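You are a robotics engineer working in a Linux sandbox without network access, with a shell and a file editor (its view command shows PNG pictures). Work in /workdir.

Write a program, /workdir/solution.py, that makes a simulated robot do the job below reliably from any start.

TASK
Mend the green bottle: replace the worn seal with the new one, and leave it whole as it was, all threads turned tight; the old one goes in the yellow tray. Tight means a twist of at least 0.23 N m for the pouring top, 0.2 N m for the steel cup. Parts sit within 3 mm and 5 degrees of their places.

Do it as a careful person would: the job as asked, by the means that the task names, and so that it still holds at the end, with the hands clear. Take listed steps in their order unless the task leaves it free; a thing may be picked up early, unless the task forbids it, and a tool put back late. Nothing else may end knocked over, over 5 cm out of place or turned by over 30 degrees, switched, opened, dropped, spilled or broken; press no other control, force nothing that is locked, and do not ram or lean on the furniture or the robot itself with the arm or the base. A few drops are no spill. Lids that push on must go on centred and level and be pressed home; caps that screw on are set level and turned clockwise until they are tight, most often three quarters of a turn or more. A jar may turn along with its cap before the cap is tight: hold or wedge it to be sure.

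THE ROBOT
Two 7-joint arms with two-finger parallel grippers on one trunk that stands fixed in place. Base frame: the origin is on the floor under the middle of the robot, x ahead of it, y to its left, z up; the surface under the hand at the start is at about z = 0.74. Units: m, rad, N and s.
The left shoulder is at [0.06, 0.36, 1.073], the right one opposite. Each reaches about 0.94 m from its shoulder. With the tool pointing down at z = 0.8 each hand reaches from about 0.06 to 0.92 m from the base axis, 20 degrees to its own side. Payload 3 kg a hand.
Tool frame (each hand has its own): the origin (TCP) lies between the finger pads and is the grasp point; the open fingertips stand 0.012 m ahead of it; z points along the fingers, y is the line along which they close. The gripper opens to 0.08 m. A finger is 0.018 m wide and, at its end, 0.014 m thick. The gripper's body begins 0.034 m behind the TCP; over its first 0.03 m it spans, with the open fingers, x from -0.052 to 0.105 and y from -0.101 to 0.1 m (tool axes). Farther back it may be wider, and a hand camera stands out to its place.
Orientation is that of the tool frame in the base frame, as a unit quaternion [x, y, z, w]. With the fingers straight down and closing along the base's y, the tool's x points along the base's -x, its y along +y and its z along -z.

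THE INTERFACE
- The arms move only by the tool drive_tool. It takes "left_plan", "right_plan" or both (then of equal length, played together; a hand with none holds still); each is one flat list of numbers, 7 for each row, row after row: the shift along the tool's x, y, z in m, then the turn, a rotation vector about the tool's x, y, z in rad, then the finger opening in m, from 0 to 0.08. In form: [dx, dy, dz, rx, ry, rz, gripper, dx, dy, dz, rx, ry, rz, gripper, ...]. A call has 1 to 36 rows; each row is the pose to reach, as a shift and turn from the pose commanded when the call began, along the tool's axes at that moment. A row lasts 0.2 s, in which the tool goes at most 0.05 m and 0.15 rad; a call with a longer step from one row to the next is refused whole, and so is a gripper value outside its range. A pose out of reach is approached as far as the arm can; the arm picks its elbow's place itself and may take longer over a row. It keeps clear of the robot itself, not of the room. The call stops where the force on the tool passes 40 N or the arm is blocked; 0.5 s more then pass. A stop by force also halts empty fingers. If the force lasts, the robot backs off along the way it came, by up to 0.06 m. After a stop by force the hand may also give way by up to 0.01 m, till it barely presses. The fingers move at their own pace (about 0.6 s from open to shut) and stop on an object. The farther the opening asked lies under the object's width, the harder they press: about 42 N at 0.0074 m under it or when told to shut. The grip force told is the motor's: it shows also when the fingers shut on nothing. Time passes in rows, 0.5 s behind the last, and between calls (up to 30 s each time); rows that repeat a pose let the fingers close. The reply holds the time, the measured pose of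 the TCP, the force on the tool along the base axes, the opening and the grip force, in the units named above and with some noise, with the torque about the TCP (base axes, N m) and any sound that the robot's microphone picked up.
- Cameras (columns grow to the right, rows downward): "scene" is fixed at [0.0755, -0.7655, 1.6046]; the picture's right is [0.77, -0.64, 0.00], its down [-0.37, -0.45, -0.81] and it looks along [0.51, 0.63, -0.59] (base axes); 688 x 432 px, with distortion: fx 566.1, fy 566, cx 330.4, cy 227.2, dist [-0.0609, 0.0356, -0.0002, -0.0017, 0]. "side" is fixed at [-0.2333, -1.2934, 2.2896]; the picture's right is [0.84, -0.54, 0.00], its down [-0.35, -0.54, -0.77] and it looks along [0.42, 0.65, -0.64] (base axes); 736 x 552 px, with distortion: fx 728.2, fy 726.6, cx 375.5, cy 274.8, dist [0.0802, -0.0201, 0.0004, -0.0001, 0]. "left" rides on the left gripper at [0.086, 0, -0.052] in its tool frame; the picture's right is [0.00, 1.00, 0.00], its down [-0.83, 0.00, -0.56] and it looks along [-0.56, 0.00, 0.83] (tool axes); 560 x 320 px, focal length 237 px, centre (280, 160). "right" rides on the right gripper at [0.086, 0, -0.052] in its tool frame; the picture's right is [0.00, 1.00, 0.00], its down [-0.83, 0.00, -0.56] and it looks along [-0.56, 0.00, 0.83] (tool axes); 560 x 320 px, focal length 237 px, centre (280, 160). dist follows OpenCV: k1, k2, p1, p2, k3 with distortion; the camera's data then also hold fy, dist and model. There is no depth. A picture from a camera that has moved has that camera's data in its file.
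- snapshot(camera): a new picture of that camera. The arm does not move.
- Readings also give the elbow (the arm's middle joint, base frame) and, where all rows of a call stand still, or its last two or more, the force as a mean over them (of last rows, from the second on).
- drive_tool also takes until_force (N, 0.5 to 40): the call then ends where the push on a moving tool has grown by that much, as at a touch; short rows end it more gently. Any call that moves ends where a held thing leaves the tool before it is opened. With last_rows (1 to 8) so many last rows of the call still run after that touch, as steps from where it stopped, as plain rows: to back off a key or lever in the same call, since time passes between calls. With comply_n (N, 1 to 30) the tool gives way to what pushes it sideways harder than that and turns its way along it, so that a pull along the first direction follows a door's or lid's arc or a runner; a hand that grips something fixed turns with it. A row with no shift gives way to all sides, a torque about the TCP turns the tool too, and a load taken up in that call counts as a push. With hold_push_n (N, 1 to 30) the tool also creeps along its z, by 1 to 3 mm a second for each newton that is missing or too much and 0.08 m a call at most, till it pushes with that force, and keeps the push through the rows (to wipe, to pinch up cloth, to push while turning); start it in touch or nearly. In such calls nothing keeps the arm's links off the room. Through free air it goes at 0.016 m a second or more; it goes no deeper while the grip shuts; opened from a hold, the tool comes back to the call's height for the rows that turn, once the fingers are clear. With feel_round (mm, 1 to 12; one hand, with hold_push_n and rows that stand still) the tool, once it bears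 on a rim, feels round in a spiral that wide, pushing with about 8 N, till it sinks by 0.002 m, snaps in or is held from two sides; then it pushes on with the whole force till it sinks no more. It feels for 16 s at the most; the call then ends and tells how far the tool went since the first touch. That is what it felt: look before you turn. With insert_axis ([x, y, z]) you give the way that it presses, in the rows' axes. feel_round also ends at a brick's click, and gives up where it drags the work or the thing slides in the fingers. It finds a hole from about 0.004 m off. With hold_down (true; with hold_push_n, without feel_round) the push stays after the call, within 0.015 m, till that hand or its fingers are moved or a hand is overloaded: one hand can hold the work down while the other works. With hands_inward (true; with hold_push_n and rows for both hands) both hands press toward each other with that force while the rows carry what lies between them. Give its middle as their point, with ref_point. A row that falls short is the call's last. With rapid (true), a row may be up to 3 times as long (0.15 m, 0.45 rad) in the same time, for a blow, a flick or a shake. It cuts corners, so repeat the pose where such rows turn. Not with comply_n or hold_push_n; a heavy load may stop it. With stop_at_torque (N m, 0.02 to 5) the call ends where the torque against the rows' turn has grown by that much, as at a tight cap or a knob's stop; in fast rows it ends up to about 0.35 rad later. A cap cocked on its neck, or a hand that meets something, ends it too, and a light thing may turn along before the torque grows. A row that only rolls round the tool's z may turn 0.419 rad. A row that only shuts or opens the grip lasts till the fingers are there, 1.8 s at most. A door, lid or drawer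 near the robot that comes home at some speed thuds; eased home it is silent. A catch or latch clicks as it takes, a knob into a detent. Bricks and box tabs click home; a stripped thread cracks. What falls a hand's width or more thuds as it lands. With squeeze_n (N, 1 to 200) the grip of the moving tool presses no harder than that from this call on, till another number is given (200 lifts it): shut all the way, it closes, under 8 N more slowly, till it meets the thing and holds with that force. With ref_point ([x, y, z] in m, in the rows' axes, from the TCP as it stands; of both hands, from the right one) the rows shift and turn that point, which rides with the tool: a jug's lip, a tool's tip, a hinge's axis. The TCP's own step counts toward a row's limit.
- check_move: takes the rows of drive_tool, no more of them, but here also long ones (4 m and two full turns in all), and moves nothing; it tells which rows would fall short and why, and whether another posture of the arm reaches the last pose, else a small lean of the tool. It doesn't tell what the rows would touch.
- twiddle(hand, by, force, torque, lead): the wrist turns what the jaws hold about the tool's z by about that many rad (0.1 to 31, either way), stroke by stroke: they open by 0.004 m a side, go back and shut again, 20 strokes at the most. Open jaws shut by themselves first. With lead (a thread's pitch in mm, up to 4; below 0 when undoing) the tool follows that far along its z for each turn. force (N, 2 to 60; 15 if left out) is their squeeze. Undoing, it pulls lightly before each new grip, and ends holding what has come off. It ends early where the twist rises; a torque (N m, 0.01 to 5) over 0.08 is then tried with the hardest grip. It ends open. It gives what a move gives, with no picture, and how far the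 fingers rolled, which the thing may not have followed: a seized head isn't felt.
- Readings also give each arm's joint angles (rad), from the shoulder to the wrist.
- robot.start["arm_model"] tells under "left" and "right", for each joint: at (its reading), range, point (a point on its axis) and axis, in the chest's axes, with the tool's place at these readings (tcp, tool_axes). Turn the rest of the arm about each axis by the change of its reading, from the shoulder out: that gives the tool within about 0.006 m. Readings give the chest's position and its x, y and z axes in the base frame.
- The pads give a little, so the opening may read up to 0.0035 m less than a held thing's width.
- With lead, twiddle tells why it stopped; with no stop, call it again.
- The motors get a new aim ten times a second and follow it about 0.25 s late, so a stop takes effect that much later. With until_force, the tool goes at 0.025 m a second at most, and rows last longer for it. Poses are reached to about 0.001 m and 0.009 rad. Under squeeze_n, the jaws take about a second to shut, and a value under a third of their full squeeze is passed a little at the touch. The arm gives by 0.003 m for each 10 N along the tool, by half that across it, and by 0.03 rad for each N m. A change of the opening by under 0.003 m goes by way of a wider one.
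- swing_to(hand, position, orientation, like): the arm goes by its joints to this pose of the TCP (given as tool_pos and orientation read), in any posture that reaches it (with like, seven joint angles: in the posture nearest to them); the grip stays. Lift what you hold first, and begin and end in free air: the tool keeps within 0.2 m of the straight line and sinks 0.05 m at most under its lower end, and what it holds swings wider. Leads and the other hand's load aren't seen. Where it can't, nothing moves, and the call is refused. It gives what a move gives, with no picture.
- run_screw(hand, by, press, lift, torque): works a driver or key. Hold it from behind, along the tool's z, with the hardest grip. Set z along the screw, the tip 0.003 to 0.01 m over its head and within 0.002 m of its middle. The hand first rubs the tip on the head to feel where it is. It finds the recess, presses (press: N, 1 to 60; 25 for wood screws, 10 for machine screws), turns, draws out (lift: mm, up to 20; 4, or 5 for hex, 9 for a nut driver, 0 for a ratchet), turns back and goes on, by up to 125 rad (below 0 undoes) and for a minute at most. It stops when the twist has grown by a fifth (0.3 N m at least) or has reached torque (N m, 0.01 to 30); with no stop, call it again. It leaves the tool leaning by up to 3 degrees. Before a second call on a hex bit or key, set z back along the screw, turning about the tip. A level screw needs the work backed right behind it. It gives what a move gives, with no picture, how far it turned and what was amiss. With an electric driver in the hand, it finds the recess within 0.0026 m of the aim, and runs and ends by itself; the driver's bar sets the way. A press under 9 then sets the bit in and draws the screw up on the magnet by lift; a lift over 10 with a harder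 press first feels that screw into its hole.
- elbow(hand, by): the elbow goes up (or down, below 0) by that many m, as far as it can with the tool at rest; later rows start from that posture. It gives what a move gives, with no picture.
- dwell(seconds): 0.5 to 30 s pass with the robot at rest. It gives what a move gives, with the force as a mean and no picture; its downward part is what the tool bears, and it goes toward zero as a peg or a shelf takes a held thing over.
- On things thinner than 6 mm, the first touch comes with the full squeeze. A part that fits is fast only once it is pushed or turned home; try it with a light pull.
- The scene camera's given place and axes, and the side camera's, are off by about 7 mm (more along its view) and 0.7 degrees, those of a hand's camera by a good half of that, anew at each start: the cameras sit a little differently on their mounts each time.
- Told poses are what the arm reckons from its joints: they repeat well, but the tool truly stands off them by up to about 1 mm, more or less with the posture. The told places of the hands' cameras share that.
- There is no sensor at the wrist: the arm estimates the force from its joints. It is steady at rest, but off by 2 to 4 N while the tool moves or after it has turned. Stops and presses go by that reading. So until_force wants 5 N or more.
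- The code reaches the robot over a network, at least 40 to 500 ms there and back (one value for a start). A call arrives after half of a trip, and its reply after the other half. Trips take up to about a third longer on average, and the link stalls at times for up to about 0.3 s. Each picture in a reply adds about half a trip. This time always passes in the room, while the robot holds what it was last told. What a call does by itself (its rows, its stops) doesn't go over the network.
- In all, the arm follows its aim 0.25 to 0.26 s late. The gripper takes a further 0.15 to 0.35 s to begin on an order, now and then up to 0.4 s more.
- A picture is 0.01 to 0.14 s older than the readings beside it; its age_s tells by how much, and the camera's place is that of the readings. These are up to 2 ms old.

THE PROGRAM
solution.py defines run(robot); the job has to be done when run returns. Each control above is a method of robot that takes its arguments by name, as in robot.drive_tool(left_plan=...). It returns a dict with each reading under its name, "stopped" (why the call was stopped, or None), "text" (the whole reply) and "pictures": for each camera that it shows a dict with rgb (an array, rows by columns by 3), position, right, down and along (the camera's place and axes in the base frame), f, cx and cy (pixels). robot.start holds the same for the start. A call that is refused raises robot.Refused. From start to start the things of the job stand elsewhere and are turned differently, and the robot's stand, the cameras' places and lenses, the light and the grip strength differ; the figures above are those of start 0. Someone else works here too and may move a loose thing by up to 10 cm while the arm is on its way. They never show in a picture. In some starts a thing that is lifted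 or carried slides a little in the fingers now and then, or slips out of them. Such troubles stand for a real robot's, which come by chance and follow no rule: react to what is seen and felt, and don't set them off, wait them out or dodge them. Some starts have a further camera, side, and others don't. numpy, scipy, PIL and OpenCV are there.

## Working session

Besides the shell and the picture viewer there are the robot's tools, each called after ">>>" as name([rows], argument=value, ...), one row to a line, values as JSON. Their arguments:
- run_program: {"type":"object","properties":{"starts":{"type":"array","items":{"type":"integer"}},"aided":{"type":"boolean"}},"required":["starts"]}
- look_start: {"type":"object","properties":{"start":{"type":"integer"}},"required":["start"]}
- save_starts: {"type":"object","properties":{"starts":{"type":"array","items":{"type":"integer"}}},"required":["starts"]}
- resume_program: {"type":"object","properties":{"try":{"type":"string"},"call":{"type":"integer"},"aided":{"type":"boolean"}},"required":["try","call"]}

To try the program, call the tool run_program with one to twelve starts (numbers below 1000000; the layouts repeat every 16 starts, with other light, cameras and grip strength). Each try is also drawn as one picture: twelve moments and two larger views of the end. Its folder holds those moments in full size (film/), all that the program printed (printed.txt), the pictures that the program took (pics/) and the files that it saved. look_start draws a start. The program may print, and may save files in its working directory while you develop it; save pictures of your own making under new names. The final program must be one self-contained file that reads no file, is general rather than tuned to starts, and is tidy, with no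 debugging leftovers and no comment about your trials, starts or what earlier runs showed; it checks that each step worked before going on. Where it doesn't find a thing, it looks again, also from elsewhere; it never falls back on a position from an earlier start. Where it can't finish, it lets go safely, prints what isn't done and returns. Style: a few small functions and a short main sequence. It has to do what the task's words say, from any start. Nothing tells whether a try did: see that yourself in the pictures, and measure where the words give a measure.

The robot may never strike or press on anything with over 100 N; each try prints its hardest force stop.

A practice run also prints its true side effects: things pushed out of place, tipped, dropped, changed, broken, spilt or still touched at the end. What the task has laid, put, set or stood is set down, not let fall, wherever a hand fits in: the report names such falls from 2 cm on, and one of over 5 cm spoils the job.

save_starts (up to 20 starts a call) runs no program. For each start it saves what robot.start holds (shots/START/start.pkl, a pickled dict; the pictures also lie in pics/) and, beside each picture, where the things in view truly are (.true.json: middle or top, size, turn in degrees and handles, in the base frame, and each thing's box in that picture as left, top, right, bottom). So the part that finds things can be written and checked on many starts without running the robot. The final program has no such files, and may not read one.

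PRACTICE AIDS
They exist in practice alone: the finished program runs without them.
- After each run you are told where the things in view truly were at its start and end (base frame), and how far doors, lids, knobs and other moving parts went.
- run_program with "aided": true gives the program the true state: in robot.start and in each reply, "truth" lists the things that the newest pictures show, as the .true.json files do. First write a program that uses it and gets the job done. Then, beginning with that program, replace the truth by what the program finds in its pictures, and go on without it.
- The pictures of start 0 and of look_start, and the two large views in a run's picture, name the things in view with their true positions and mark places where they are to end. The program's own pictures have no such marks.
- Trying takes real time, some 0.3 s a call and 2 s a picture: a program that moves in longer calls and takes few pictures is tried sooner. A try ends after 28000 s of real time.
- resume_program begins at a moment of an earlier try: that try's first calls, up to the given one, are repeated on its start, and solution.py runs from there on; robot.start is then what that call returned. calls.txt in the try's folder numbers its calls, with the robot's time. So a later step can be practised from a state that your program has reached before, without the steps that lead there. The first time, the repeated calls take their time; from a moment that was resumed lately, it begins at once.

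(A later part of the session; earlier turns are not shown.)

```bash
cd /workdir && ls && cat build.sh && wc -l src/* && cat src/a_sight.py
```

```text
build.sh
dev
pics
runs
shots
solution.py
src
start0
#!/bin/sh
cd /workdir && cat src/a_sight.py src/b_arms.py src/c_job.py > dev/full.py
if [ "$1" = dev ]; then cat dev/full.py dev/hooks.py $2 > solution.py; else cp dev/full.py solution.py; fi
python -m pyflakes dev/full.py 2>/dev/null; python -c "import ast;ast.parse(open('/workdir/solution.py').read())"; wc -l dev/full.py
  248 src/a_sight.py
  186 src/b_arms.py
  551 src/c_job.py
  985 total
"""Replace the worn seal of the green vacuum bottle.

The right hand holds the bottle from the side while the left one works on it from above. Things are
found with the hand cameras, by laying the edges of their known shapes over the pictures.
A pose is (x, y, z, tilt to x, tilt to y): the middle of a thing's underside and the lean of its axis.
"""
import math
from collections import namedtuple

import cv2
import numpy as np
from scipy.ndimage import binary_erosion
from scipy.spatial.distance import cdist
from scipy.spatial.transform import Rotation

UP = np.array([0.0, 0.0, 1.0])
TABLE = 0.74
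RANDOM = np.random.default_rng(0)

# ---------------------------------------------------------------- the things

# A tint weighs the step in log red, green and blue across an edge, from its right side to its left.
PLAIN, PALE, DARK = (0, 0, 0), (-2.5, 0, 2.5), (-0.7, -0.7, -0.7)
GREEN, RED = (-3, 3, 0), (1.5, -1.5, 0)

# grip: TCP over the underside; seat: underside over the table when in place; tight: twist, N m.
# An edge is (radius, from height, to height, from, to, tint). It runs round the axis in quarter
# turns: 0 faces the camera, 1 and -1 lie on the outline, 2 is the far side.
Shape = namedtuple("Shape", "name radius height grip seat tight edges")


def ring_edges(tint):
    return ((0.0262, 0.01, 0.01, 1, 3, tint), (0.0262, 0, 0, -0.9, 0.9, tint),
            (0.021, 0.01, 0.01, 0.9, -0.9, tint), (0.021, 0, 0, 2.6, 1.4, tint),
            (0.0262, 0.01, 0.01, -1, 1, PLAIN), (0.021, 0.01, 0.01, 1, 3, PLAIN))


NEW_SEAL = Shape("new seal", 0.026, 0.01, 0.014, 0.115, 0, ring_edges(PALE))
WORN_SEAL = Shape("worn seal", 0.026, 0.01, 0.014, 0.115, 0, ring_edges(DARK))
TOP = Shape("pouring top", 0.026, 0.03, 0.019, 0.125, 0.23, (
    (0.023, 0.027, 0.027, 1.3, 2.7, DARK), (0.026, 0, 0, -0.9, 0.9, DARK),
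    (0.026, 0.002, 0.022, 1, 1, DARK), (0.026, 0.022, 0.002, -1, -1, DARK),
    (0.0092, 0.027, 0.027, -1, 1, RED), (0.0092, 0.03, 0.03, 1, 3, RED), (0.0092, 0.03, 0.03, -1, 1, PLAIN),
    (0.026, 0.024, 0.024, -1, 1, PLAIN), (0.023, 0.027, 0.027, -1, 1, PLAIN)))
CUP = Shape("steel cup", 0.03, 0.051, 0.034, 0.115, 0.2, (
    (0.0271, 0.051, 0.051, 1.2, 2.8, PALE), (0.03, 0.0477, 0.0477, -1, 1, PALE),
    (0.0271, 0.051, 0.051, -1, 1, PLAIN), (0.03, 0, 0, -0.9, 0.9, PLAIN),
    (0.03, 0.004, 0.044, 1, 1, PLAIN), (0.03, 0.044, 0.004, -1, -1, PLAIN)))
NECK = Shape("neck", 0.02, 0.022, 0, 0.115, 0, (
    (0.0158, 0.022, 0.022, -1, 1, DARK), (0.0158, 0.022, 0.022, 1, 3, DARK),
    (0.02, 0.0205, 0.0205, -1, 1, PLAIN)))
BOTTLE = Shape("bottle", 0.03, 0.166, 0.06, 0, 0, (
    (0.028, 0.01, 0.105, 1, 1, GREEN), (0.028, 0.105, 0.01, -1, -1, GREEN),
    (0.03, 0.108, 0.108, 0.9, -0.9, GREEN), (0.028, 0.008, 0.008, -0.9, 0.9, GREEN)))
TRAY_SIZE, TRAY_RIM, TRAY_FLOOR = (0.1, 0.12), 0.022, 0.004

# A lie is the last three numbers of a pose. A fallen seal may rest on the tray's rim, lean or be on edge.
ODD_LIES = [(TABLE + TRAY_RIM, 0, 0)] + [
    (TABLE + 0.026 * math.sin(lean), lean * math.cos(way), lean * math.sin(way))
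    for lean in (0.65, 1.45) for way in np.arange(0, math.tau, math.tau / 8)]

# The ends of a finger pad's edges, from the middle of its face; the first four have it on their left.
PAD_EDGES = np.array([
    [(9, 8.5, 9.6), (9, 0, 9.6)], [(9, 9.4, -4), (9, 9.4, 8.5)], [(-9, 0.33, 0), (-9, 0.33, -5)],
    [(-7, 8.65, -5.3), (7, 8.65, -5.3)], [(9, 1, -5.3), (9, 8, -5.3)], [(9, 14.5, -4), (9, 14.5, 8)],
    [(-9, 1, -5.3), (-9, 8, -5.3)]]) / 1000


def at(point, z):
    return np.array([point[0], point[1], z], float)


def upright(point, z):
    return np.array([point[0], point[1], z, 0, 0], float)


def apart(a, b):
    return math.hypot(a[0] - b[0], a[1] - b[1])


def tilt(pose):
    return math.degrees(math.hypot(*pose[3:]))


def axis_of(poses):
    angle = np.linalg.norm(poses[..., 3:], axis=-1, keepdims=True)
    return np.concatenate([poses[..., 3:] * np.sinc(angle / math.pi), np.cos(angle)], axis=-1)


def heading(angle):
    return np.array([math.cos(angle), math.sin(angle), 0.0])


def unit(vectors):
    return vectors / (np.linalg.norm(vectors, axis=-1, keepdims=True) + 1e-9)


def grid(*ticks):
    return np.stack(np.meshgrid(*ticks, indexing="ij"), axis=-1)


# ---------------------------------------------------------------- seeing

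class View:
    """A picture with the place and axes (right, down, along) of its camera."""

    def __init__(self, picture, eye, axes):
        self.eye, self.axes, self.focal = eye, axes, picture["f"]
        self.centre = np.float32([picture["cx"], picture["cy"]]) - 0.5
        rgb = cv2.GaussianBlur(picture["rgb"].astype(np.float32), (0, 0), 0.8) + 6
        self.logs = np.log(rgb)
        self.shade = rgb / cv2.GaussianBlur(rgb.mean(axis=2), (0, 0), 15)[..., None]

    def project(self, points):
        local = ((points - self.eye) @ self.axes.T).astype(np.float32)
        scale = self.focal / np.maximum(local[..., 2:], 0.005)
        return local[..., :2] * scale + self.centre, scale

    def sample(self, image, pixels):
        rows = pixels.reshape(len(pixels), -1, 2)
        values = cv2.remap(image, rows, None, cv2.INTER_LINEAR, borderValue=(math.nan,) * 3)
        return values.reshape(pixels.shape[:-1] + image.shape[2:])

    def hues(self, points):
        """Log red over green and green over blue at these points, less those of the table's wood."""
        hues = self.logs[..., :2] - self.logs[..., 1:]
        woody = np.all((hues > (0.08, 0.2)) & (hues < (0.7, 1.0)), axis=2)
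        wood = np.median(hues[woody], axis=0) if woody.any() else np.float32(math.nan)
        return self.sample(hues - wood, self.project(points)[0])

    def _steps(self, image, curves, reach):
        pixels, scale = self.project(curves)
        along = np.gradient(pixels, axis=-2)
        across = unit(along)[..., ::-1] * np.float32([1, -1]) * np.maximum(reach * scale, 1)
        steps = self.sample(image, pixels + across) - self.sample(image, pixels - across)
        weight = np.linalg.norm(along, axis=-1) ** 0.5
        return np.nan_to_num(steps), weight / (weight.sum(axis=(1, 2), keepdims=True) + 1e-9)

    def likeness(self, curves, tints, reach):
        """For each set of curves: how well the colours on their two sides fit the tints, up to 1."""
        tinted = tints.any(axis=1)
        steps, share = self._steps(self.logs, curves[:, tinted], reach)
        match = np.einsum("ncpk,ck->ncp", steps, tints[tinted].astype(np.float32))
        return (np.clip(match, -1, 1) * share).sum(axis=(1, 2))

    def sharpness(self, curves, reach=0):
        """For each set of curves: how much of them lies on edges of the picture, up to 1."""
        steps, share = self._steps(self.shade, curves, reach)
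        return (np.tanh(np.linalg.norm(steps, axis=-1) / 0.4) * share).sum(axis=(1, 2))

    def fit(self, draw, guess, spread, tints=None):
        """Cross-entropy search, coarse to fine, for the numbers that draw() turns into the best curves."""
        cover = spread.T @ spread
        for count, blur in [(5000, 1), (1500, 0.7), (800, 0.5), (500, 0.35)] + [(300, 0)] * 7:
            trials = RANDOM.multivariate_normal(guess, cover, count)
            curves = draw(trials)
            if blur and tints is not None:
                score = self.sharpness(curves, 0.002 * blur) + self.likeness(curves, tints, 0.002 * blur)
            else:
                score = self.sharpness(curves, 0.001 * blur)
            best = trials[np.argsort(score)[-30:]]
            guess, cover = best.mean(axis=0), 1.2 * np.cov(best.T) + 0.2 * cover
        return guess


def draw_shape(shape, poses, eye, count=15):
    """The shape's edges at each pose, as seen from the eye: points by pose, edge and place along it."""
    radius, low, high, first, last = np.array([edge[:5] for edge in shape.edges]).T
    axis = axis_of(poses)
    sideways = np.cross(axis, eye - poses[:, :3])
    frames = np.stack([np.cross(unit(sideways), axis), unit(sideways), axis], axis=1)
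    beyond = np.arcsin(np.minimum(radius / (np.linalg.norm(sideways, axis=1)[:, None] + 1e-9), 1))
    angle = np.linspace(first, last, count, axis=1) * math.pi / 2
    angle = (angle - beyond[..., None] * np.sin(angle)).astype(np.float32)
    local = np.stack([radius[:, None] * np.cos(angle), radius[:, None] * np.sin(angle),
                      np.broadcast_to(np.linspace(low, high, count, axis=1), angle.shape)], axis=-1)
    return local @ frames[:, None] + poses[:, None, None, :3]


def tints_of(shape):
    return np.array([edge[5] for edge in shape.edges])


def spot(shape, views, xs, ys, lie, taken):
    """The pose on this grid, away from taken places, that looks most like the shape; and its score."""
    poses = grid(xs, ys, *lie).reshape(len(xs), len(ys), 5)
    maps = []
    for view in views:
        scores = np.array([view.likeness(draw_shape(shape, row, view.eye, 7), tints_of(shape), 0.0025)
                           for row in poses])
        if tilt(poses[0, 0]) > 20:      # seen edge-on, a ring would fit any line
            scores *= unit(view.eye - poses[..., :3]) @ axis_of(poses[0, 0]) > 0.55
        maps.append(cv2.GaussianBlur(cv2.dilate(scores, np.ones((3, 3))), (3, 3), 0.5))
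    scores = np.sort(maps, axis=0)[-2:].mean(axis=0)
    for place in taken:
        scores[np.linalg.norm(poses[..., :2] - place[:2], axis=-1) < 0.04] = -1
    return poses.reshape(-1, 5)[scores.argmax()], scores.max()


def measure(shape, view, guess, spread):
    """The pose near the guess that fits the view best, and how well it fits, up to 1."""
    pose = view.fit(lambda poses: draw_shape(shape, poses, view.eye), guess, np.diag(spread), tints_of(shape))
    curves = draw_shape(shape, pose[None], view.eye)
    return pose, (view.likeness(curves, tints_of(shape), 0.0015)[0] + view.sharpness(curves)[0]) / 2


def calibrate(picture, eye, axes, opening):
    """How far a hand camera sits off its told mount (x, y, z, roll), from where it sees the finger pads."""
    pad = np.linspace(PAD_EDGES[:, 0], PAD_EDGES[:, 1], 9, axis=1) + (0, opening / 2, 0)
    pads = np.concatenate([pad, pad[:, ::-1] * (1, -1, 1)])

    def draw(errors):
        rolls = Rotation.from_rotvec(errors[:, 3:] * axes[2]).as_matrix()
        return (pads - eye - errors[:, None, None, :3]) @ rolls[:, None] + eye

    tints = np.array(([DARK] * 4 + [PLAIN] * 3) * 2)
    return View(picture, eye, axes).fit(draw, np.zeros(4), np.diag([0.005, 0.004, 0.005, 0.005]), tints)


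def find_tray(views):
    """The corners of the tray's rim: the yellow patch that is most nearly an oblong of its size."""
    cells = grid(np.arange(0.3, 1.0, 0.002), np.arange(-0.7, 0.7, 0.002), [TABLE + TRAY_RIM])[:, :, 0]
    best, corners = 0.3, None
    for view in views:
        hues = view.hues(cells)
        yellow = (hues[..., 1] - hues[..., 0] > 0.3) & (hues[..., 0] > -0.4) & (hues[..., 1] > 0.1)
        yellow = cv2.morphologyEx(yellow.astype(np.uint8), cv2.MORPH_OPEN, np.ones((3, 3)))
        for patch in cv2.findContours(yellow, cv2.RETR_EXTERNAL, cv2.CHAIN_APPROX_SIMPLE)[0]:
            box = cv2.minAreaRect(patch)
            misfit = np.abs(np.sort(box[1]) * 0.002 / TRAY_SIZE - 1).sum()
            misfit += 2 * (1 - cv2.contourArea(patch) / max(np.prod(box[1]), 1))
            if misfit < best:
                best, corners = misfit, cells[0, 0] + np.pad(cv2.boxPoints(box)[:, ::-1] * 0.002, ((0, 0), (0, 1)))
    return corners


def map_table(views):
    """Places with bare wood all round them, and points on whatever else stands on the table.

    What no two views show as wood is taken to be solid, rising from its near edge like a heap or an easel.
    """
    cells = grid(np.arange(0.3, 1.05, 0.01), np.arange(-0.7, 0.7, 0.01), TABLE + np.arange(0.005, 0.25, 0.015))
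    strangeness = np.array([np.linalg.norm(view.hues(cells), axis=-1) for view in views])
    bare = (strangeness < 0.2).sum(axis=0) >= 2
    solid = ~bare & ((strangeness >= 0.2).sum(axis=0) >= 2)
    for layer in range(1, solid.shape[2]):
        solid[..., layer] &= solid[..., layer - 1] & np.pad(solid[:-1, :, layer - 1], ((1, 0), (0, 0)))
    return cells[:, :, 0][binary_erosion(bare[..., 0], iterations=6)], cells[solid & ~binary_erosion(solid)]
```

```bash
cd /workdir && cat src/b_arms.py
```

```text
# ---------------------------------------------------------------- the arms

OPEN, TRAVEL_HEIGHT, LOOKOUT_HEIGHT = 0.08, TABLE + 0.22, TABLE + 0.34
CAMERA_EYE = np.array([0.0863, 0, -0.0522])
CAMERA_AXES = np.array([[0, 1, 0], [-0.8271, 0, -0.5621], [-0.5621, 0, 0.8271]])

# Balls (x, y, z, radius) that fill a finger, from the middle of its pad, and the rest of the hand.
FINGER = np.array([(0, 8, 4, 8), (0, 9, -8, 10), (0, 12, -22, 13)]) / 1000
BODY = np.array([(0, y, -67, 33) for y in range(-70, 71, 35)] + [(0, y, -52, 19) for y in range(-84, 85, 28)]
                + [(-34, 0, -68, 22), (55, 0, -75, 15), (86, 0, -56, 24), (0, 0, -130, 62), (0, 0, -200, 55)]) / 1000


class Mishap(Exception):
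    """A step went wrong; it can be tried again."""


def aim_at(point, yaw=0.0, lean=0.0):
    """An aim is (x, y, z, lean, roll, yaw); its angles are 0 with the fingers down, closing along y."""
    return np.array([*point[:3], lean, 0, yaw], float)


def turn_of(aim):
    return Rotation.from_euler("yxz", [math.pi - aim[3], aim[4], aim[5]])


def shifted(aim, shift):
    return aim + np.pad(shift, (0, 3))


def backed(aim, distance):
    return shifted(aim, turn_of(aim).apply([0, 0, -distance]))


def raised(aim):
    return shifted(aim, max(TRAVEL_HEIGHT - aim[2], 0) * UP)


def balls(points, radius):
    points = np.reshape(points, (-1, 3))
    return np.column_stack([points, np.full(len(points), radius)])


def gap_between(these, those):
    return (cdist(these[:, :3], those[:, :3]) - these[:, 3:] - those[:, 3]).min()


class Hand:
    """One arm with its gripper and camera. Both hands share the robot's latest readings."""

    def __init__(self, robot, readings, name, side):
        self.robot, self.readings, self.name, self.side = robot, readings, name, side
        self.shoulder = np.array([0.06, 0.36 * side, 1.073])
        self.eye, self.axes = CAMERA_EYE, CAMERA_AXES
        self.opening, self.yaw = OPEN, 0.0
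        self.load, self.level = None, 0.0       # what it holds, and the lean at which that is level

    def call(self, control, **arguments):
        """Use one of the robot's controls; returns why it was stopped, if it was."""
        try:
            self.readings.update(getattr(self.robot, control)(**arguments))
        except self.robot.Refused as refusal:
            raise Mishap(f"{control} was refused: {refusal}") from refusal
        return self.readings["stopped"]

    def read(self, key):
        return np.array(self.readings[f"{self.name}_{key}"])

    def aim(self):
        """Where the hand is; its yaw is counted on from the last one, through half turns too."""
        pitch, roll, yaw = Rotation.from_quat(self.read("orientation")).as_euler("yxz")
        self.yaw += math.remainder(yaw - self.yaw, math.tau)
        return np.array([*self.read("tool_pos"), math.remainder(math.pi - pitch, math.tau), roll, self.yaw])

    def go(self, *aims, step=0.045, turn=0.13, **options):
        """Move straight from aim to aim; tells whether a stop that was asked for ended the move."""
        rows = [self.aim()]
        for aim in aims:
            change = aim - rows[-1]
            count = math.ceil(max(np.linalg.norm(change[:3]) / step, np.linalg.norm(change[3:]) / turn, 1))
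            rows.extend(np.linspace(rows[-1], aim, count + 1)[1:])
        for first in range(1, len(rows), 24):
            here = self.aim()
            into_tool = turn_of(here).inv()
            plan = [float(number) for row in rows[first:first + 24] for number in (
                *into_tool.apply(row[:3] - here[:3]), *(into_tool * turn_of(row)).as_rotvec(), self.opening)]
            stopped = self.call("drive_tool", **{f"{self.name}_plan": plan}, **options)
            asked = options.keys() & {"until_force", "stop_at_torque", "feel_round"}
            if stopped and (not asked or "left the tool" in stopped):
                raise Mishap(f"the {self.name} hand was stopped: {stopped}")
            if stopped:
                return True
        return False

    def travel(self, aim):
        """Go up, over the things on the table, and down to the aim."""
        self.go(raised(self.aim()), raised(aim), aim)
        if np.linalg.norm((self.aim() - aim)[:3]) > 0.015:
            raise Mishap(f"the {self.name} hand didn't get where it was sent")

    def park(self):
        self.travel(aim_at((0.42, 0.5 * self.side, LOOKOUT_HEIGHT)))

    def swing(self, aim, posture):
        stopped = self.call("swing_to", hand=self.name, position=aim[:3].tolist(),
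                            orientation=turn_of(aim).as_quat().tolist(), like=list(posture))
        self.yaw = aim[5]
        if stopped:
            raise Mishap(f"the {self.name} arm was stopped: {stopped}")

    def open(self, opening=OPEN):
        self.opening, self.load, self.level = opening, None, 0.0
        self.go(self.aim(), squeeze_n=200)

    def grip(self, shape, squeeze):
        """Shut the fingers; tells whether they met something as wide as the shape."""
        self.opening = 0.0
        self.go(self.aim(), squeeze_n=squeeze)
        return self.holds(shape)

    def holds(self, shape):
        return -0.005 < self.read("grip_width") - 2 * shape.radius < 0.003

    def shoot(self):
        self.call("dwell", seconds=0.5)
        self.call("snapshot", camera=self.name)
        return self.readings["pictures"][self.name], self.aim()

    def view(self, picture, aim):
        return View(picture, aim[:3] + turn_of(aim).apply(self.eye), turn_of(aim).apply(self.axes))

    def look(self):
        return self.view(*self.shoot())

    def look_round(self, aside):
        """Views of the table from a row of places over it; they also serve to calibrate the camera."""
        self.open()
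        shots = []
        for x, lean in ((0.38, 0.0), (0.5, -0.15), (0.66, -0.3)):
            self.travel(aim_at((x, aside * self.side, LOOKOUT_HEIGHT), lean=lean))
            shots.append(self.shoot())
        self.park()
        error = np.median([calibrate(picture, CAMERA_EYE, CAMERA_AXES, OPEN) for picture, _ in shots], axis=0)
        self.eye = CAMERA_EYE + error[:3]
        self.axes = Rotation.from_rotvec(error[3] * CAMERA_AXES[2]).apply(CAMERA_AXES)
        return [self.view(*shot) for shot in shots]

    def see_load(self):
        """The pose of the part in the fingers, which may have slid or swung between them."""
        view, here = self.look(), self.aim()
        x, y = heading(here[5])[:2], heading(here[5] + math.pi / 2)[:2]
        spread = np.array([[*0.002 * x, 0, 0, 0], [*0.0004 * y, 0, 0, 0], [0, 0, 0.005, 0, 0],
                           [0, 0, 0, *0.1 * x], [0, 0, 0, *0.02 * y]])
        guess = np.array([*here[:2], here[2] - self.load.grip - 0.002, *(self.level - here[3]) * x])
        return view.fit(lambda poses: draw_shape(self.load, poses, view.eye), guess, spread)

    def bearing(self, point):
        return math.atan2(point[1] - self.shoulder[1], point[0] - self.shoulder[0])

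    def wrist(self, aim):
        along = turn_of(aim).apply(UP)
        flange = aim[:3] - 0.207 * along
        return flange + 0.088 * unit(np.cross(np.cross(along, self.shoulder - flange), along))

    def reaches(self, aim):
        return 0.22 < np.linalg.norm(self.wrist(aim) - self.shoulder) < 0.712

    def bulk(self, aim, opening):
        """Balls that fill the fingers, the hand and the forearm at this aim."""
        finger = FINGER + (0, opening / 2, 0, 0)
        hand = np.vstack([finger, finger * (1, -1, 1, 1), BODY])
        hand[:, :3] = turn_of(aim).apply(hand[:, :3]) + aim[:3]
        wrist = self.wrist(aim)
        back = unit(self.shoulder - wrist)
        inward = self.side * unit(np.cross(back, turn_of(aim).apply(UP)))
        forearm = wrist + grid(np.arange(0, 0.25, 0.05), [0, 0.04, 0.085]) @ [back, inward]
        return np.vstack([hand, balls(forearm, 0.052)])

    def clearance(self, aims, opening, obstacles):
        """The least gap to the obstacles at these aims; none where out of reach or too near the table."""
        if not all(self.reaches(aim) for aim in aims):
            return 0
        bulks = np.array([self.bulk(aim, opening) for aim in aims])
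        body = bulks[:, 2 * len(FINGER):]
        return gap_between(np.vstack(bulks), obstacles) if (body[..., 2] - body[..., 3]).min() > TABLE + 0.004 else 0
```

```bash
cd /workdir && cat src/c_job.py
```

```text
# ---------------------------------------------------------------- the bench

THREAD, RISE = 2 * math.tau, 0.006      # a cap's whole thread: its angle and its height
STROKE, NIP = math.radians(110), math.radians(4)
FIRM, GIVE = 0.45, 0.03                 # the twist aimed at, N m; an arm's give, rad for each N m
SQUEEZE = 25
LEAST_GAP = 0.002
HOLD_LEAN = math.radians(-85)
SIDE_AIM = aim_at((0.45, -0.3, TABLE + 0.27), math.radians(245), HOLD_LEAN)
SIDE_POSTURE = (-0.25, 0.15, 0.1, 2.6, 1.8, 1.35, 0.38)


class Bench:
    """The two hands and what is known of the things on the table."""

    def __init__(self, robot):
        readings = dict(robot.start)
        self.worker, self.holder = Hand(robot, readings, "left", 1), Hand(robot, readings, "right", -1)
        self.upright_posture = self.holder.read("joint angles").tolist()
        self.loose = {BOTTLE: None, NEW_SEAL: None}             # poses; None till a thing is found
        self.fitted = {WORN_SEAL: 0, TOP: THREAD, CUP: THREAD}  # on the bottle, and how far screwed on
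        self.tray = self.room = self.clutter = self.home = None
        self.decoys = []                                        # places where a thing only seemed to be
        self.blocked = []                                       # aims that the hand didn't get to
        self.mishaps = 0

    def known(self, but=None):
        return {shape: pose for shape, pose in self.loose.items() if pose is not None and shape is not but}

    def forget(self, shape):
        self.decoys, self.loose[shape] = self.decoys[-2:] + [self.loose[shape]], None

    def obstacles(self, hand, but, near):
        """Balls on all that the hand has to keep clear of round this place."""
        other = self.holder if hand is self.worker else self.worker
        rim = np.linspace(self.tray, np.roll(self.tray, 1, axis=0), 20) - 0.003 * UP
        found = [balls(self.clutter, 0.003), balls(rim, 0.003), other.bulk(other.aim(), OPEN)]
        found = np.vstack(found + [bulk_of(shape, pose) for shape, pose in self.known(but).items()])
        return found[np.linalg.norm(found[:, :2] - near[:2], axis=1) < 0.45]

    def outermost(self):
        """The cap that is on the outside of the bottle, or its neck."""
        return next((cap for cap in (CUP, TOP) if cap in self.fitted), NECK)

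    def work_yaw(self):
        """The worker's yaw at the bottle, with its camera on the side away from the holder."""
        return self.holder.aim()[5] - math.tau


def bulk_of(shape, pose):
    wall = [at(pose, pose[2] + height) + (shape.radius - 0.004) * heading(angle)
            for height in np.arange(shape.height - 0.004, 0, -0.01) for angle in np.arange(0, math.tau, 0.35)]
    return balls(wall, 0.004)


def survey(bench, both=True):
    """Look over the table for the tray and all things that are missing; with both hands, map it too."""
    aside = (0.2, 0.2, 0.32, 0.1)[bench.mishaps % 4]
    if both:
        withdraw_holder(bench)
    views = bench.worker.look_round(aside) + (bench.holder.look_round(aside) if both else [])
    for shape in [shape for shape, pose in bench.loose.items() if pose is None]:
        lies = [(TABLE, 0, 0)] + (ODD_LIES if bench.mishaps and shape in (NEW_SEAL, WORN_SEAL) else [])
        xs, ys = np.arange(0.3, 1.0, 0.005), np.arange(-0.65, 0.65, 0.005)
        spots = [spot(shape, views, xs, ys, lie, [*bench.known().values(), *bench.decoys]) for lie in lies]
        pose, score = max(spots, key=lambda found: found[1])
        bench.loose[shape] = pose if score > (0.3 if both else 0.45) else None
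    tray = find_tray(views)
    bench.tray = bench.tray if tray is None else tray
    if bench.tray is None or bench.loose[BOTTLE] is None:
        raise Mishap("the tray or the bottle isn't seen")
    if both:
        bench.room, clutter = map_table(views)
        for place, radius in [(pose, 0.045) for pose in bench.known().values()] + [(bench.tray.mean(axis=0), 0.09)]:
            clutter = clutter[np.linalg.norm(clutter[:, :2] - place[:2], axis=1) > radius]
        bench.clutter = clutter


def find(bench, shape):
    """The pose of a loose thing; a missing one is looked for with the free hand first, then with both."""
    for both in (bench.holder.load is not BOTTLE, True):
        if bench.loose[shape] is None:
            survey(bench, both)
    if bench.loose[shape] is None:
        raise Mishap(f"the {shape.name} isn't seen")
    return bench.loose[shape]


def recheck(bench, hand, shape):
    """A close look at a loose thing; a mishap if it isn't where it was thought to be."""
    view, before = hand.look(), bench.loose[shape]
    span = 0.003 * (np.arange(-40, 41) if tilt(before) < 15 else np.arange(-8, 9))
    guess, _ = spot(shape, [view], before[0] + span, before[1] + span, before[2:], bench.known(shape).values())
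    spread = (0.004, 0.004, 0, 0, 0) if shape is BOTTLE else (0.004, 0.004, 0.003, 0.08, 0.08)
    pose, fit = measure(shape, view, guess, spread)
    if fit < 0.42:
        bench.forget(shape)
        raise Mishap(f"the {shape.name} isn't where it was")
    if pose[2] < TABLE + 0.003:
        pose[2:] = TABLE, 0, 0
    bench.loose[shape] = pose
    if apart(pose, before) > 0.012:
        raise Mishap(f"the {shape.name} lies {apart(pose, before):.3f} m from where it was")
    return pose


# ---------------------------------------------------------------- holding the bottle

def side_aim(bottle, azimuth):
    return aim_at(at(bottle, TABLE + BOTTLE.grip) - 0.002 * heading(azimuth), azimuth + math.pi, HOLD_LEAN)


def choose_azimuth(bench, bottle):
    """The direction from which the holder gets at the bottle best."""
    holder, obstacles, options = bench.holder, bench.obstacles(bench.holder, BOTTLE, bottle), []
    for change in np.radians(np.arange(-24, 25, 6)):
        azimuth = holder.bearing(bottle) + math.radians(38) + change
        path = [shifted(side_aim(bottle, azimuth), -back * heading(azimuth)) for back in np.arange(0, 0.12, 0.022)]
        gap = holder.clearance(path, OPEN, obstacles)
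        if gap > LEAST_GAP:
            options.append((0.01 / gap + 2 * abs(change) + 0.2 * bench.mishaps * RANDOM.random(), azimuth))
    if not options:
        raise Mishap("there is no room to take hold of the bottle")
    return min(options)[1]


def hold_bottle(bench):
    """Grip the bottle from the side, and bring it within the worker's reach."""
    holder = bench.holder
    if holder.load is BOTTLE:
        return
    bench.worker.park()
    azimuth = choose_azimuth(bench, find(bench, BOTTLE))
    if holder.aim()[3] > -1:
        holder.travel(aim_at(SIDE_AIM))
        holder.swing(SIDE_AIM, SIDE_POSTURE)
    holder.open()
    holder.travel(shifted(side_aim(bench.loose[BOTTLE], azimuth), -0.11 * heading(azimuth)))
    for back in (0.06, 0):
        bottle = recheck(bench, holder, BOTTLE)
        holder.go(shifted(side_aim(bottle, azimuth), -back * heading(azimuth)), step=0.012)
    if not holder.grip(BOTTLE, 200):
        raise Mishap("the bottle isn't in the hand")
    holder.load = BOTTLE
    bench.home = bottle if bench.home is None else bench.home
    make_room(bench)


def slide_bottle(bench, place):
    holder, shift = bench.holder, at(place - bench.loose[BOTTLE][:len(place)], 0)
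    if np.linalg.norm(shift) > 0.003:
        start, bench.loose[BOTTLE] = holder.aim(), upright(place, TABLE)
        holder.go(shifted(start, 0.002 * UP), shifted(start, shift + 0.002 * UP), shifted(start, shift), step=0.008)


def slide_is_clear(bench, shift):
    holder, bottle = bench.holder, bench.loose[BOTTLE]
    obstacles, shares = bench.obstacles(holder, BOTTLE, bottle), (0.33, 0.67, 1)
    swept = np.vstack([bulk_of(BOTTLE, bottle[:3] + share * shift) for share in shares])
    path = [shifted(holder.aim(), share * shift) for share in shares]
    return min(gap_between(swept, obstacles), holder.clearance(path, OPEN, obstacles)) > LEAST_GAP


def make_room(bench, crowded=None):
    """Slide the held bottle as little as will do: into the worker's reach, and away from a crowded part."""
    bottle, span = bench.loose[BOTTLE], np.linspace(-0.14, 0.14, 29)
    for shift in sorted(grid(span, span, [0]).reshape(-1, 3), key=lambda shift: np.linalg.norm(shift) + 0.6 * shift[0]):
        place = bottle[:3] + shift
        suits = apart(place, bench.worker.shoulder) < 0.765 and (crowded is None or apart(place, crowded) > 0.15)
        if suits and (np.linalg.norm(shift) < 0.001 or slide_is_clear(bench, shift)):
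            return slide_bottle(bench, place)
    raise Mishap("there is no room to move the bottle")


def release_bottle(bench):
    """Open the holder if it is down at the bottle, and take it back and up."""
    holder = bench.holder
    here = holder.aim()
    if here[3] < -1 and here[2] < TRAVEL_HEIGHT - 0.01:
        bottle, ahead = bench.loose[BOTTLE], heading(here[5] - math.pi)
        back = 0 if bottle is None else np.clip(0.07 - (bottle[:3] - here[:3]) @ ahead, 0, 0.08)
        holder.open()
        holder.go(shifted(here, -back * ahead), step=0.015)
        holder.go(raised(holder.aim()))


def withdraw_holder(bench):
    """Take the holder out of the way, with its fingers pointing down."""
    release_bottle(bench)
    if bench.holder.aim()[3] < -1:
        bench.holder.travel(SIDE_AIM)
        bench.holder.swing(aim_at(SIDE_AIM), bench.upright_posture)
    bench.holder.park()


# ---------------------------------------------------------------- picking and putting

def opening_for(part):
    return 2 * part.radius + 0.012


def lean_against(pose, yaw, lean):
    """How far fingers of this yaw and lean are off the axis of a part."""
    return lean + pose[3:] @ heading(yaw)[:2]


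def grip_aim(part, pose, yaw, lean):
    """The aim that has the tips of the pads round a part, clear of what it lies on."""
    off = math.sin(lean_against(pose, yaw, lean))
    depth = (part.grip + 0.003 + 0.004 * abs(off)) * axis_of(pose) - 0.01 * UP
    tips = aim_at(pose[:3] + depth, yaw, lean)
    return shifted(tips, -turn_of(tips).apply([0.009 * off, 0, 0.007]))


def best_grip(bench, hand, part, pose, level=0.0):
    """The cost and aim of the roomiest way to have the hand round a part, leaning as near to level as can be."""
    obstacles, best = bench.obstacles(hand, part, pose), (math.inf, None)
    for swing in np.radians(np.arange(-100, 191, 15)):
        yaw = hand.bearing(pose) - hand.side * swing
        facing = -np.linalg.norm(pose[3:]) * heading(yaw)[:2]
        cost = 0.15 * abs(swing - 0.8) + 2 * np.linalg.norm(pose[3:] - facing)
        cost += 0.15 * min(bench.mishaps, 3) * RANDOM.random()
        cost += 2 * sum(apart(aim, pose) < 0.03 and abs(aim[5] - yaw) < 0.4 for aim in bench.blocked)
        for lean in np.radians([0, 10, -10, 18, -18, 24, -24, 30, -30, 38, -38]):
            aim = grip_aim(part, pose, yaw, level + lean)
            if cost + 2.5 * abs(lean) < best[0]:
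                gap = hand.clearance([aim, backed(aim, 0.035), backed(aim, 0.07)], opening_for(part), obstacles)
                if gap > LEAST_GAP and cost + 2.5 * abs(lean) + 0.01 / gap < best[0]:
                    best = cost + 2.5 * abs(lean) + 0.01 / gap, aim
    return best


def choose_grip(bench, part):
    """The hand and aim to pick a loose part with; the holder, then the bottle, make way if they must."""
    pose = find(bench, part)
    if bench.holder.load is BOTTLE:
        cost, aim = best_grip(bench, bench.worker, part, pose)
        if cost < 2.5:
            return bench.worker, aim
    for crowded in (False, True):
        if crowded:
            hold_bottle(bench)
            make_room(bench, pose)
        withdraw_holder(bench)
        bench.worker.park()
        options = [(*best_grip(bench, hand, part, pose), hand) for hand in (bench.worker, bench.holder)]
        cost, aim, hand = min(options, key=lambda option: option[0] - 0.3 * bench.mishaps * option[2].side)
        if cost < 3 or (aim is not None and (crowded or apart(pose, bench.loose[BOTTLE]) > 0.14)):
            return hand, aim
    bench.forget(part)
    raise Mishap(f"there is no room to pick up the {part.name}")


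def pick(bench, part):
    """Lift a loose part from the table; returns the hand that has it."""
    hand, aim = choose_grip(bench, part)
    hand.open(opening_for(part))
    hand.travel(backed(aim, 0.07))
    aim = grip_aim(part, recheck(bench, hand, part), aim[5], aim[3])
    hand.go(backed(aim, 0.03))
    aim = grip_aim(part, recheck(bench, hand, part), aim[5], aim[3])
    hand.go(backed(aim, 0.025), aim, step=0.003, until_force=8)
    if np.linalg.norm((hand.aim() - aim)[:3]) > 0.006:
        bench.blocked.append(aim)
        raise Mishap(f"the fingers didn't get round the {part.name}")
    if not hand.grip(part, SQUEEZE):
        raise Mishap(f"the {part.name} isn't in the hand")
    hand.load, hand.level = part, lean_against(bench.loose.pop(part), aim[5], aim[3])
    hand.go(backed(hand.aim(), 0.04), step=0.015)
    return hand


def lower(hand, pose, place, clear):
    """Centre the load, now at this pose, over a place and let it down; returns the aim that would have it there."""
    end = shifted(hand.aim(), place[:3] - pose[:3])
    hand.go(shifted(end, clear * UP), step=0.005)
    hand.go(shifted(end, clear * UP), shifted(end, -0.003 * UP), step=0.002, until_force=7)
    if not hand.holds(hand.load):
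        raise Mishap(f"the {hand.load.name} left the fingers")
    return end


def put_down(bench, hand, place, aim):
    part = hand.load
    hand.travel(shifted(aim, 0.03 * UP))
    pose = hand.see_load()
    clear = 0.009 + part.radius * math.sin(math.radians(tilt(pose)))
    end = lower(hand, pose, place, clear)
    if hand.aim()[2] > end[2] + clear + 0.003:
        raise Mishap(f"the {part.name} didn't reach the table")
    hand.open(opening_for(part))
    bench.loose[part] = place
    hand.go(backed(hand.aim(), 0.07), step=0.02)
    recheck(bench, hand, part)


def put_aside(bench, hand):
    """Set the load on a free place at the worker's side of the bottle."""
    bottle, level = bench.loose[BOTTLE], np.clip(hand.level, -0.66, 0.42)
    wish = (0.44, max(bottle[1] + 0.17, 0.12))
    shunned = [(bottle, 0.17), (bench.tray.mean(axis=0), 0.15)] + [(pose, 0.11) for pose in bench.known().values()]
    for place in sorted(bench.room, key=lambda place: apart(place, wish)):
        place = upright(place, TABLE)
        free = place[0] > 0.39 and place[1] > bottle[1] + 0.08 and all(apart(place, p) > r for p, r in shunned)
        if free and all(each.reaches(aim_at(place)) for each in (hand, bench.worker)):
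            _, aim = best_grip(bench, hand, hand.load, place, level)
            if aim is not None and abs(aim[3] - level) < 0.01 + 0.05 * bench.mishaps:
                return put_down(bench, hand, place, aim)
    raise Mishap(f"there is no room to put down the {hand.load.name}")


# ---------------------------------------------------------------- working on the bottle

def sight_bottle(bench):
    """Look down on the held bottle and note its axis; tells whether what should be outermost sits in place."""
    worker, shape, axis = bench.worker, bench.outermost(), bench.loose[BOTTLE]
    guess = upright(axis, TABLE + shape.seat)
    worker.open()
    worker.travel(aim_at(at(axis, guess[2] + shape.height + 0.045), bench.work_yaw()))
    pose, fit = measure(shape, worker.look(), guess, (0.003, 0.003, 0 if shape is NECK else 0.002, 0, 0))
    if fit < (0.35 if shape is CUP else 0.55) or apart(pose, axis) > 0.012:
        return False
    if apart(pose, axis) > 0.005 + 0.001 * bench.mishaps:
        release_bottle(bench)
        raise Mishap("the bottle has shifted in the hand")
    bench.loose[BOTTLE] = upright(pose, TABLE)
    return abs(pose[2] - guess[2]) < 0.003


def regrip(bench, part, yaw, squeeze):
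    """Grip a part on the bottle anew at this yaw; if it isn't there, it counts as missing."""
    worker = bench.worker
    height = TABLE + part.seat + part.grip
    if part.tight:
        height += RISE * np.clip(1 - bench.fitted[part] / THREAD, 0, 1)
    if worker.opening == 0:
        worker.open(opening_for(part))
    above = at(bench.loose[BOTTLE], max(worker.aim()[2], height))
    worker.go(aim_at(above, worker.aim()[5]), aim_at(above, yaw), turn=0.39)
    if above[2] > height + 0.003:
        worker.open(opening_for(part))
        worker.go(aim_at(at(above, height), yaw), step=0.005, until_force=12)
    if not worker.grip(part, squeeze):
        del bench.fitted[part]
        bench.loose[part] = None
        raise Mishap(f"the {part.name} isn't on the bottle")


def screw(bench, cap, angle, **options):
    """Turn the gripped cap clockwise by the angle, following its thread; tells whether it was stopped."""
    start = bench.worker.aim()
    stopped = bench.worker.go(start - angle * np.array([0, 0, RISE / THREAD, 0, 0, 1]), **options)
    bench.fitted[cap] += start[5] - bench.worker.aim()[5]
    return stopped


def take_off(bench, part):
    """Unscrew a part as far as need be and lift it off; a light pull tells whether it is free."""
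    hold_bottle(bench)
    sight_bottle(bench)
    worker, yaw = bench.worker, bench.work_yaw()
    for stroke in range(14 if part.tight else 3):
        if part.tight and (stroke or bench.fitted[part] > 0):
            regrip(bench, part, yaw - STROKE / 2, 200)
            screw(bench, part, -STROKE, turn=0.39)
        else:
            regrip(bench, part, yaw, SQUEEZE)
        lifted, pull = shifted(worker.aim(), 0.04 * UP), 12 if part.tight else 28
        if bench.fitted[part] <= 0 and not worker.go(lifted, step=0.003, until_force=pull):
            worker.load = part
            del bench.fitted[part]
            return worker
    raise Mishap(f"the {part.name} doesn't come off")


def seat(bench, part):
    """Carry the part in the worker's hand to the bottle and let it down on its seat, or on its thread."""
    worker, below = bench.worker, bench.outermost()
    rim = TABLE + below.seat + below.height
    place = at(bench.loose[BOTTLE], TABLE + part.seat + (RISE if part.tight else 0))
    worker.travel(aim_at(at(place, rim + 0.018 + part.grip), bench.work_yaw() + (STROKE / 2 if part.tight else 0)))
    pose = worker.see_load()
    if tilt(pose) > 3.5:
        raise Mishap(f"the {part.name} hangs askew in the fingers")
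    end = lower(worker, pose, place, rim + 0.005 - place[2])
    if worker.aim()[2] > end[2] + 0.0025:
        worker.go(worker.aim(), worker.aim(), hold_push_n=8, feel_round=3)
    if abs(worker.aim()[2] - end[2]) > 0.0035 or not worker.holds(part):
        raise Mishap(f"the {part.name} doesn't go down on its seat")
    worker.load, bench.fitted[part] = None, 0


def nip(bench, cap):
    """Turn the gripped cap in short steps till it is firm, and let go. The holder's give tells the twist."""
    slack = loaded = bench.holder.aim()[5]
    for _ in range(round(STROKE / NIP)):
        screw(bench, cap, NIP)
        loaded = min(loaded, bench.holder.aim()[5])
        if slack - loaded > FIRM * GIVE:
            break
    bench.worker.open(opening_for(cap))
    return (bench.holder.aim()[5] - loaded) / GIVE


def tighten(bench, cap):
    """Screw a seated cap down till it is well over tight; returns the twist that it bore."""
    squeeze, stiff = 22, False
    for stroke in range(12):
        if stiff or bench.fitted[cap] + STROKE > THREAD - 0.4:
            twist = nip(bench, cap)
            if twist > 1.4 * cap.tight:
                return twist
            squeeze, stiff = squeeze + 4, False
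        else:
            stiff = screw(bench, cap, STROKE, turn=0.39 if stroke else 0.13, stop_at_torque=0.6)
        regrip(bench, cap, bench.work_yaw() + STROKE / 2, squeeze)
    raise Mishap(f"the {cap.name} doesn't get tight")


# ---------------------------------------------------------------- the steps

def take(bench, part):
    return take_off(bench, part) if part in bench.fitted else pick(bench, part)


def take_level(bench, part):
    if take(bench, part) is not bench.worker or abs(bench.worker.level) > 0.15:
        raise Mishap(f"the {part.name} has to be laid ready first")


def lay_aside(bench, part):
    put_aside(bench, take(bench, part))


def tray_aim(bench, part):
    """The middle of the tray's floor and the worker's aim for it; the holder makes way if it must."""
    place = upright(bench.tray.mean(axis=0), TABLE + TRAY_FLOOR)
    cost, aim = best_grip(bench, bench.worker, part, place)
    if cost > 4:
        withdraw_holder(bench)
        cost, aim = best_grip(bench, bench.worker, part, place)
    if aim is None:
        raise Mishap("there is no room for the hand at the tray")
    return place, aim


def in_tray(bench, part):
    pose = find(bench, part)
    return apart(pose, bench.tray.mean(axis=0)) < 0.042 and tilt(pose) < 10


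def discard(bench, part):
    if part in bench.loose and in_tray(bench, part):
        bench.worker.travel(raised(aim_at(bench.loose[part])))
        pose = recheck(bench, bench.worker, part)
        if in_tray(bench, part) and best_grip(bench, bench.worker, part, pose)[0] > 2.5:
            return
    take_level(bench, part)
    _, aim = tray_aim(bench, part)
    bench.worker.travel(raised(aim))
    tray = find_tray([bench.worker.look()])
    if tray is None:
        put_aside(bench, bench.worker)
        survey(bench)
        raise Mishap("the tray wasn't seen from above")
    bench.tray = tray
    put_down(bench, bench.worker, *tray_aim(bench, part))
    if not in_tray(bench, part):
        raise Mishap(f"the {part.name} isn't in the tray")


def put_on(bench, part):
    if part in bench.fitted:
        lay_aside(bench, part)
    find(bench, part)
    hold_bottle(bench)
    if not sight_bottle(bench):
        raise Mishap(f"the {bench.outermost().name} isn't seen in its place")
    take_level(bench, part)
    if bench.holder.load is None:
        raise Mishap("the bottle has to be held again")
    seat(bench, part)
    if part.tight:
        print(f"The {part.name} bears a twist of {tighten(bench, part):.2f} N m.")
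    if not sight_bottle(bench):
        raise Mishap(f"the {part.name} isn't seen in its place")


def stand_clear(bench):
    """Bring the bottle back to where it stood and take the hands away."""
    bench.worker.park()
    if bench.holder.load is BOTTLE and slide_is_clear(bench, at(bench.home - bench.loose[BOTTLE], 0)):
        slide_bottle(bench, bench.home)
    release_bottle(bench)


def free_hands(bench):
    """After a mishap: set down what is still held, and note what has gone from the fingers."""
    if bench.holder.load is None or not bench.holder.holds(BOTTLE):
        release_bottle(bench)
    for hand in (bench.worker, bench.holder):
        part = hand.load
        if part is not BOTTLE and part and hand.holds(part):
            hand.go(raised(hand.aim()), step=0.01)
            put_aside(bench, hand)
        elif part is not BOTTLE:
            if part and bench.holder.load is BOTTLE and apart(hand.aim(), bench.loose[BOTTLE]) < 0.1:
                bench.fitted[part] = 0
            elif part:
                bench.loose[part] = None
            hand.open(max(hand.opening, min(hand.read("grip_width") + 0.012, OPEN)))
            hand.go(raised(hand.aim()), step=0.02)


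def persist(bench, step, *parts):
    """Do a step, starting it afresh after each mishap; tells whether it got done."""
    for bench.mishaps in range(12):
        try:
            if bench.mishaps:
                free_hands(bench)
            step(bench, *parts)
            return True
        except Mishap as mishap:
            print(f"Trying again: {mishap}.")
    return False


STEPS = (
    ("find the things", survey),
    ("lay the new seal ready", lay_aside, NEW_SEAL),
    ("take off the steel cup", lay_aside, CUP),
    ("take off the pouring top", lay_aside, TOP),
    ("put the worn seal in the tray", discard, WORN_SEAL),
    ("fit the new seal", put_on, NEW_SEAL),
    ("screw on the pouring top", put_on, TOP),
    ("screw on the steel cup", put_on, CUP),
)


def run(robot):
    bench = Bench(robot)
    for number, (_, *step) in enumerate(STEPS):
        if not persist(bench, *step):
            print("Not done:", "; ".join(name for name, *_ in STEPS[number:]))
            persist(bench, free_hands)
            break
    else:
        print("The bottle is mended.")
    persist(bench, stand_clear)
```

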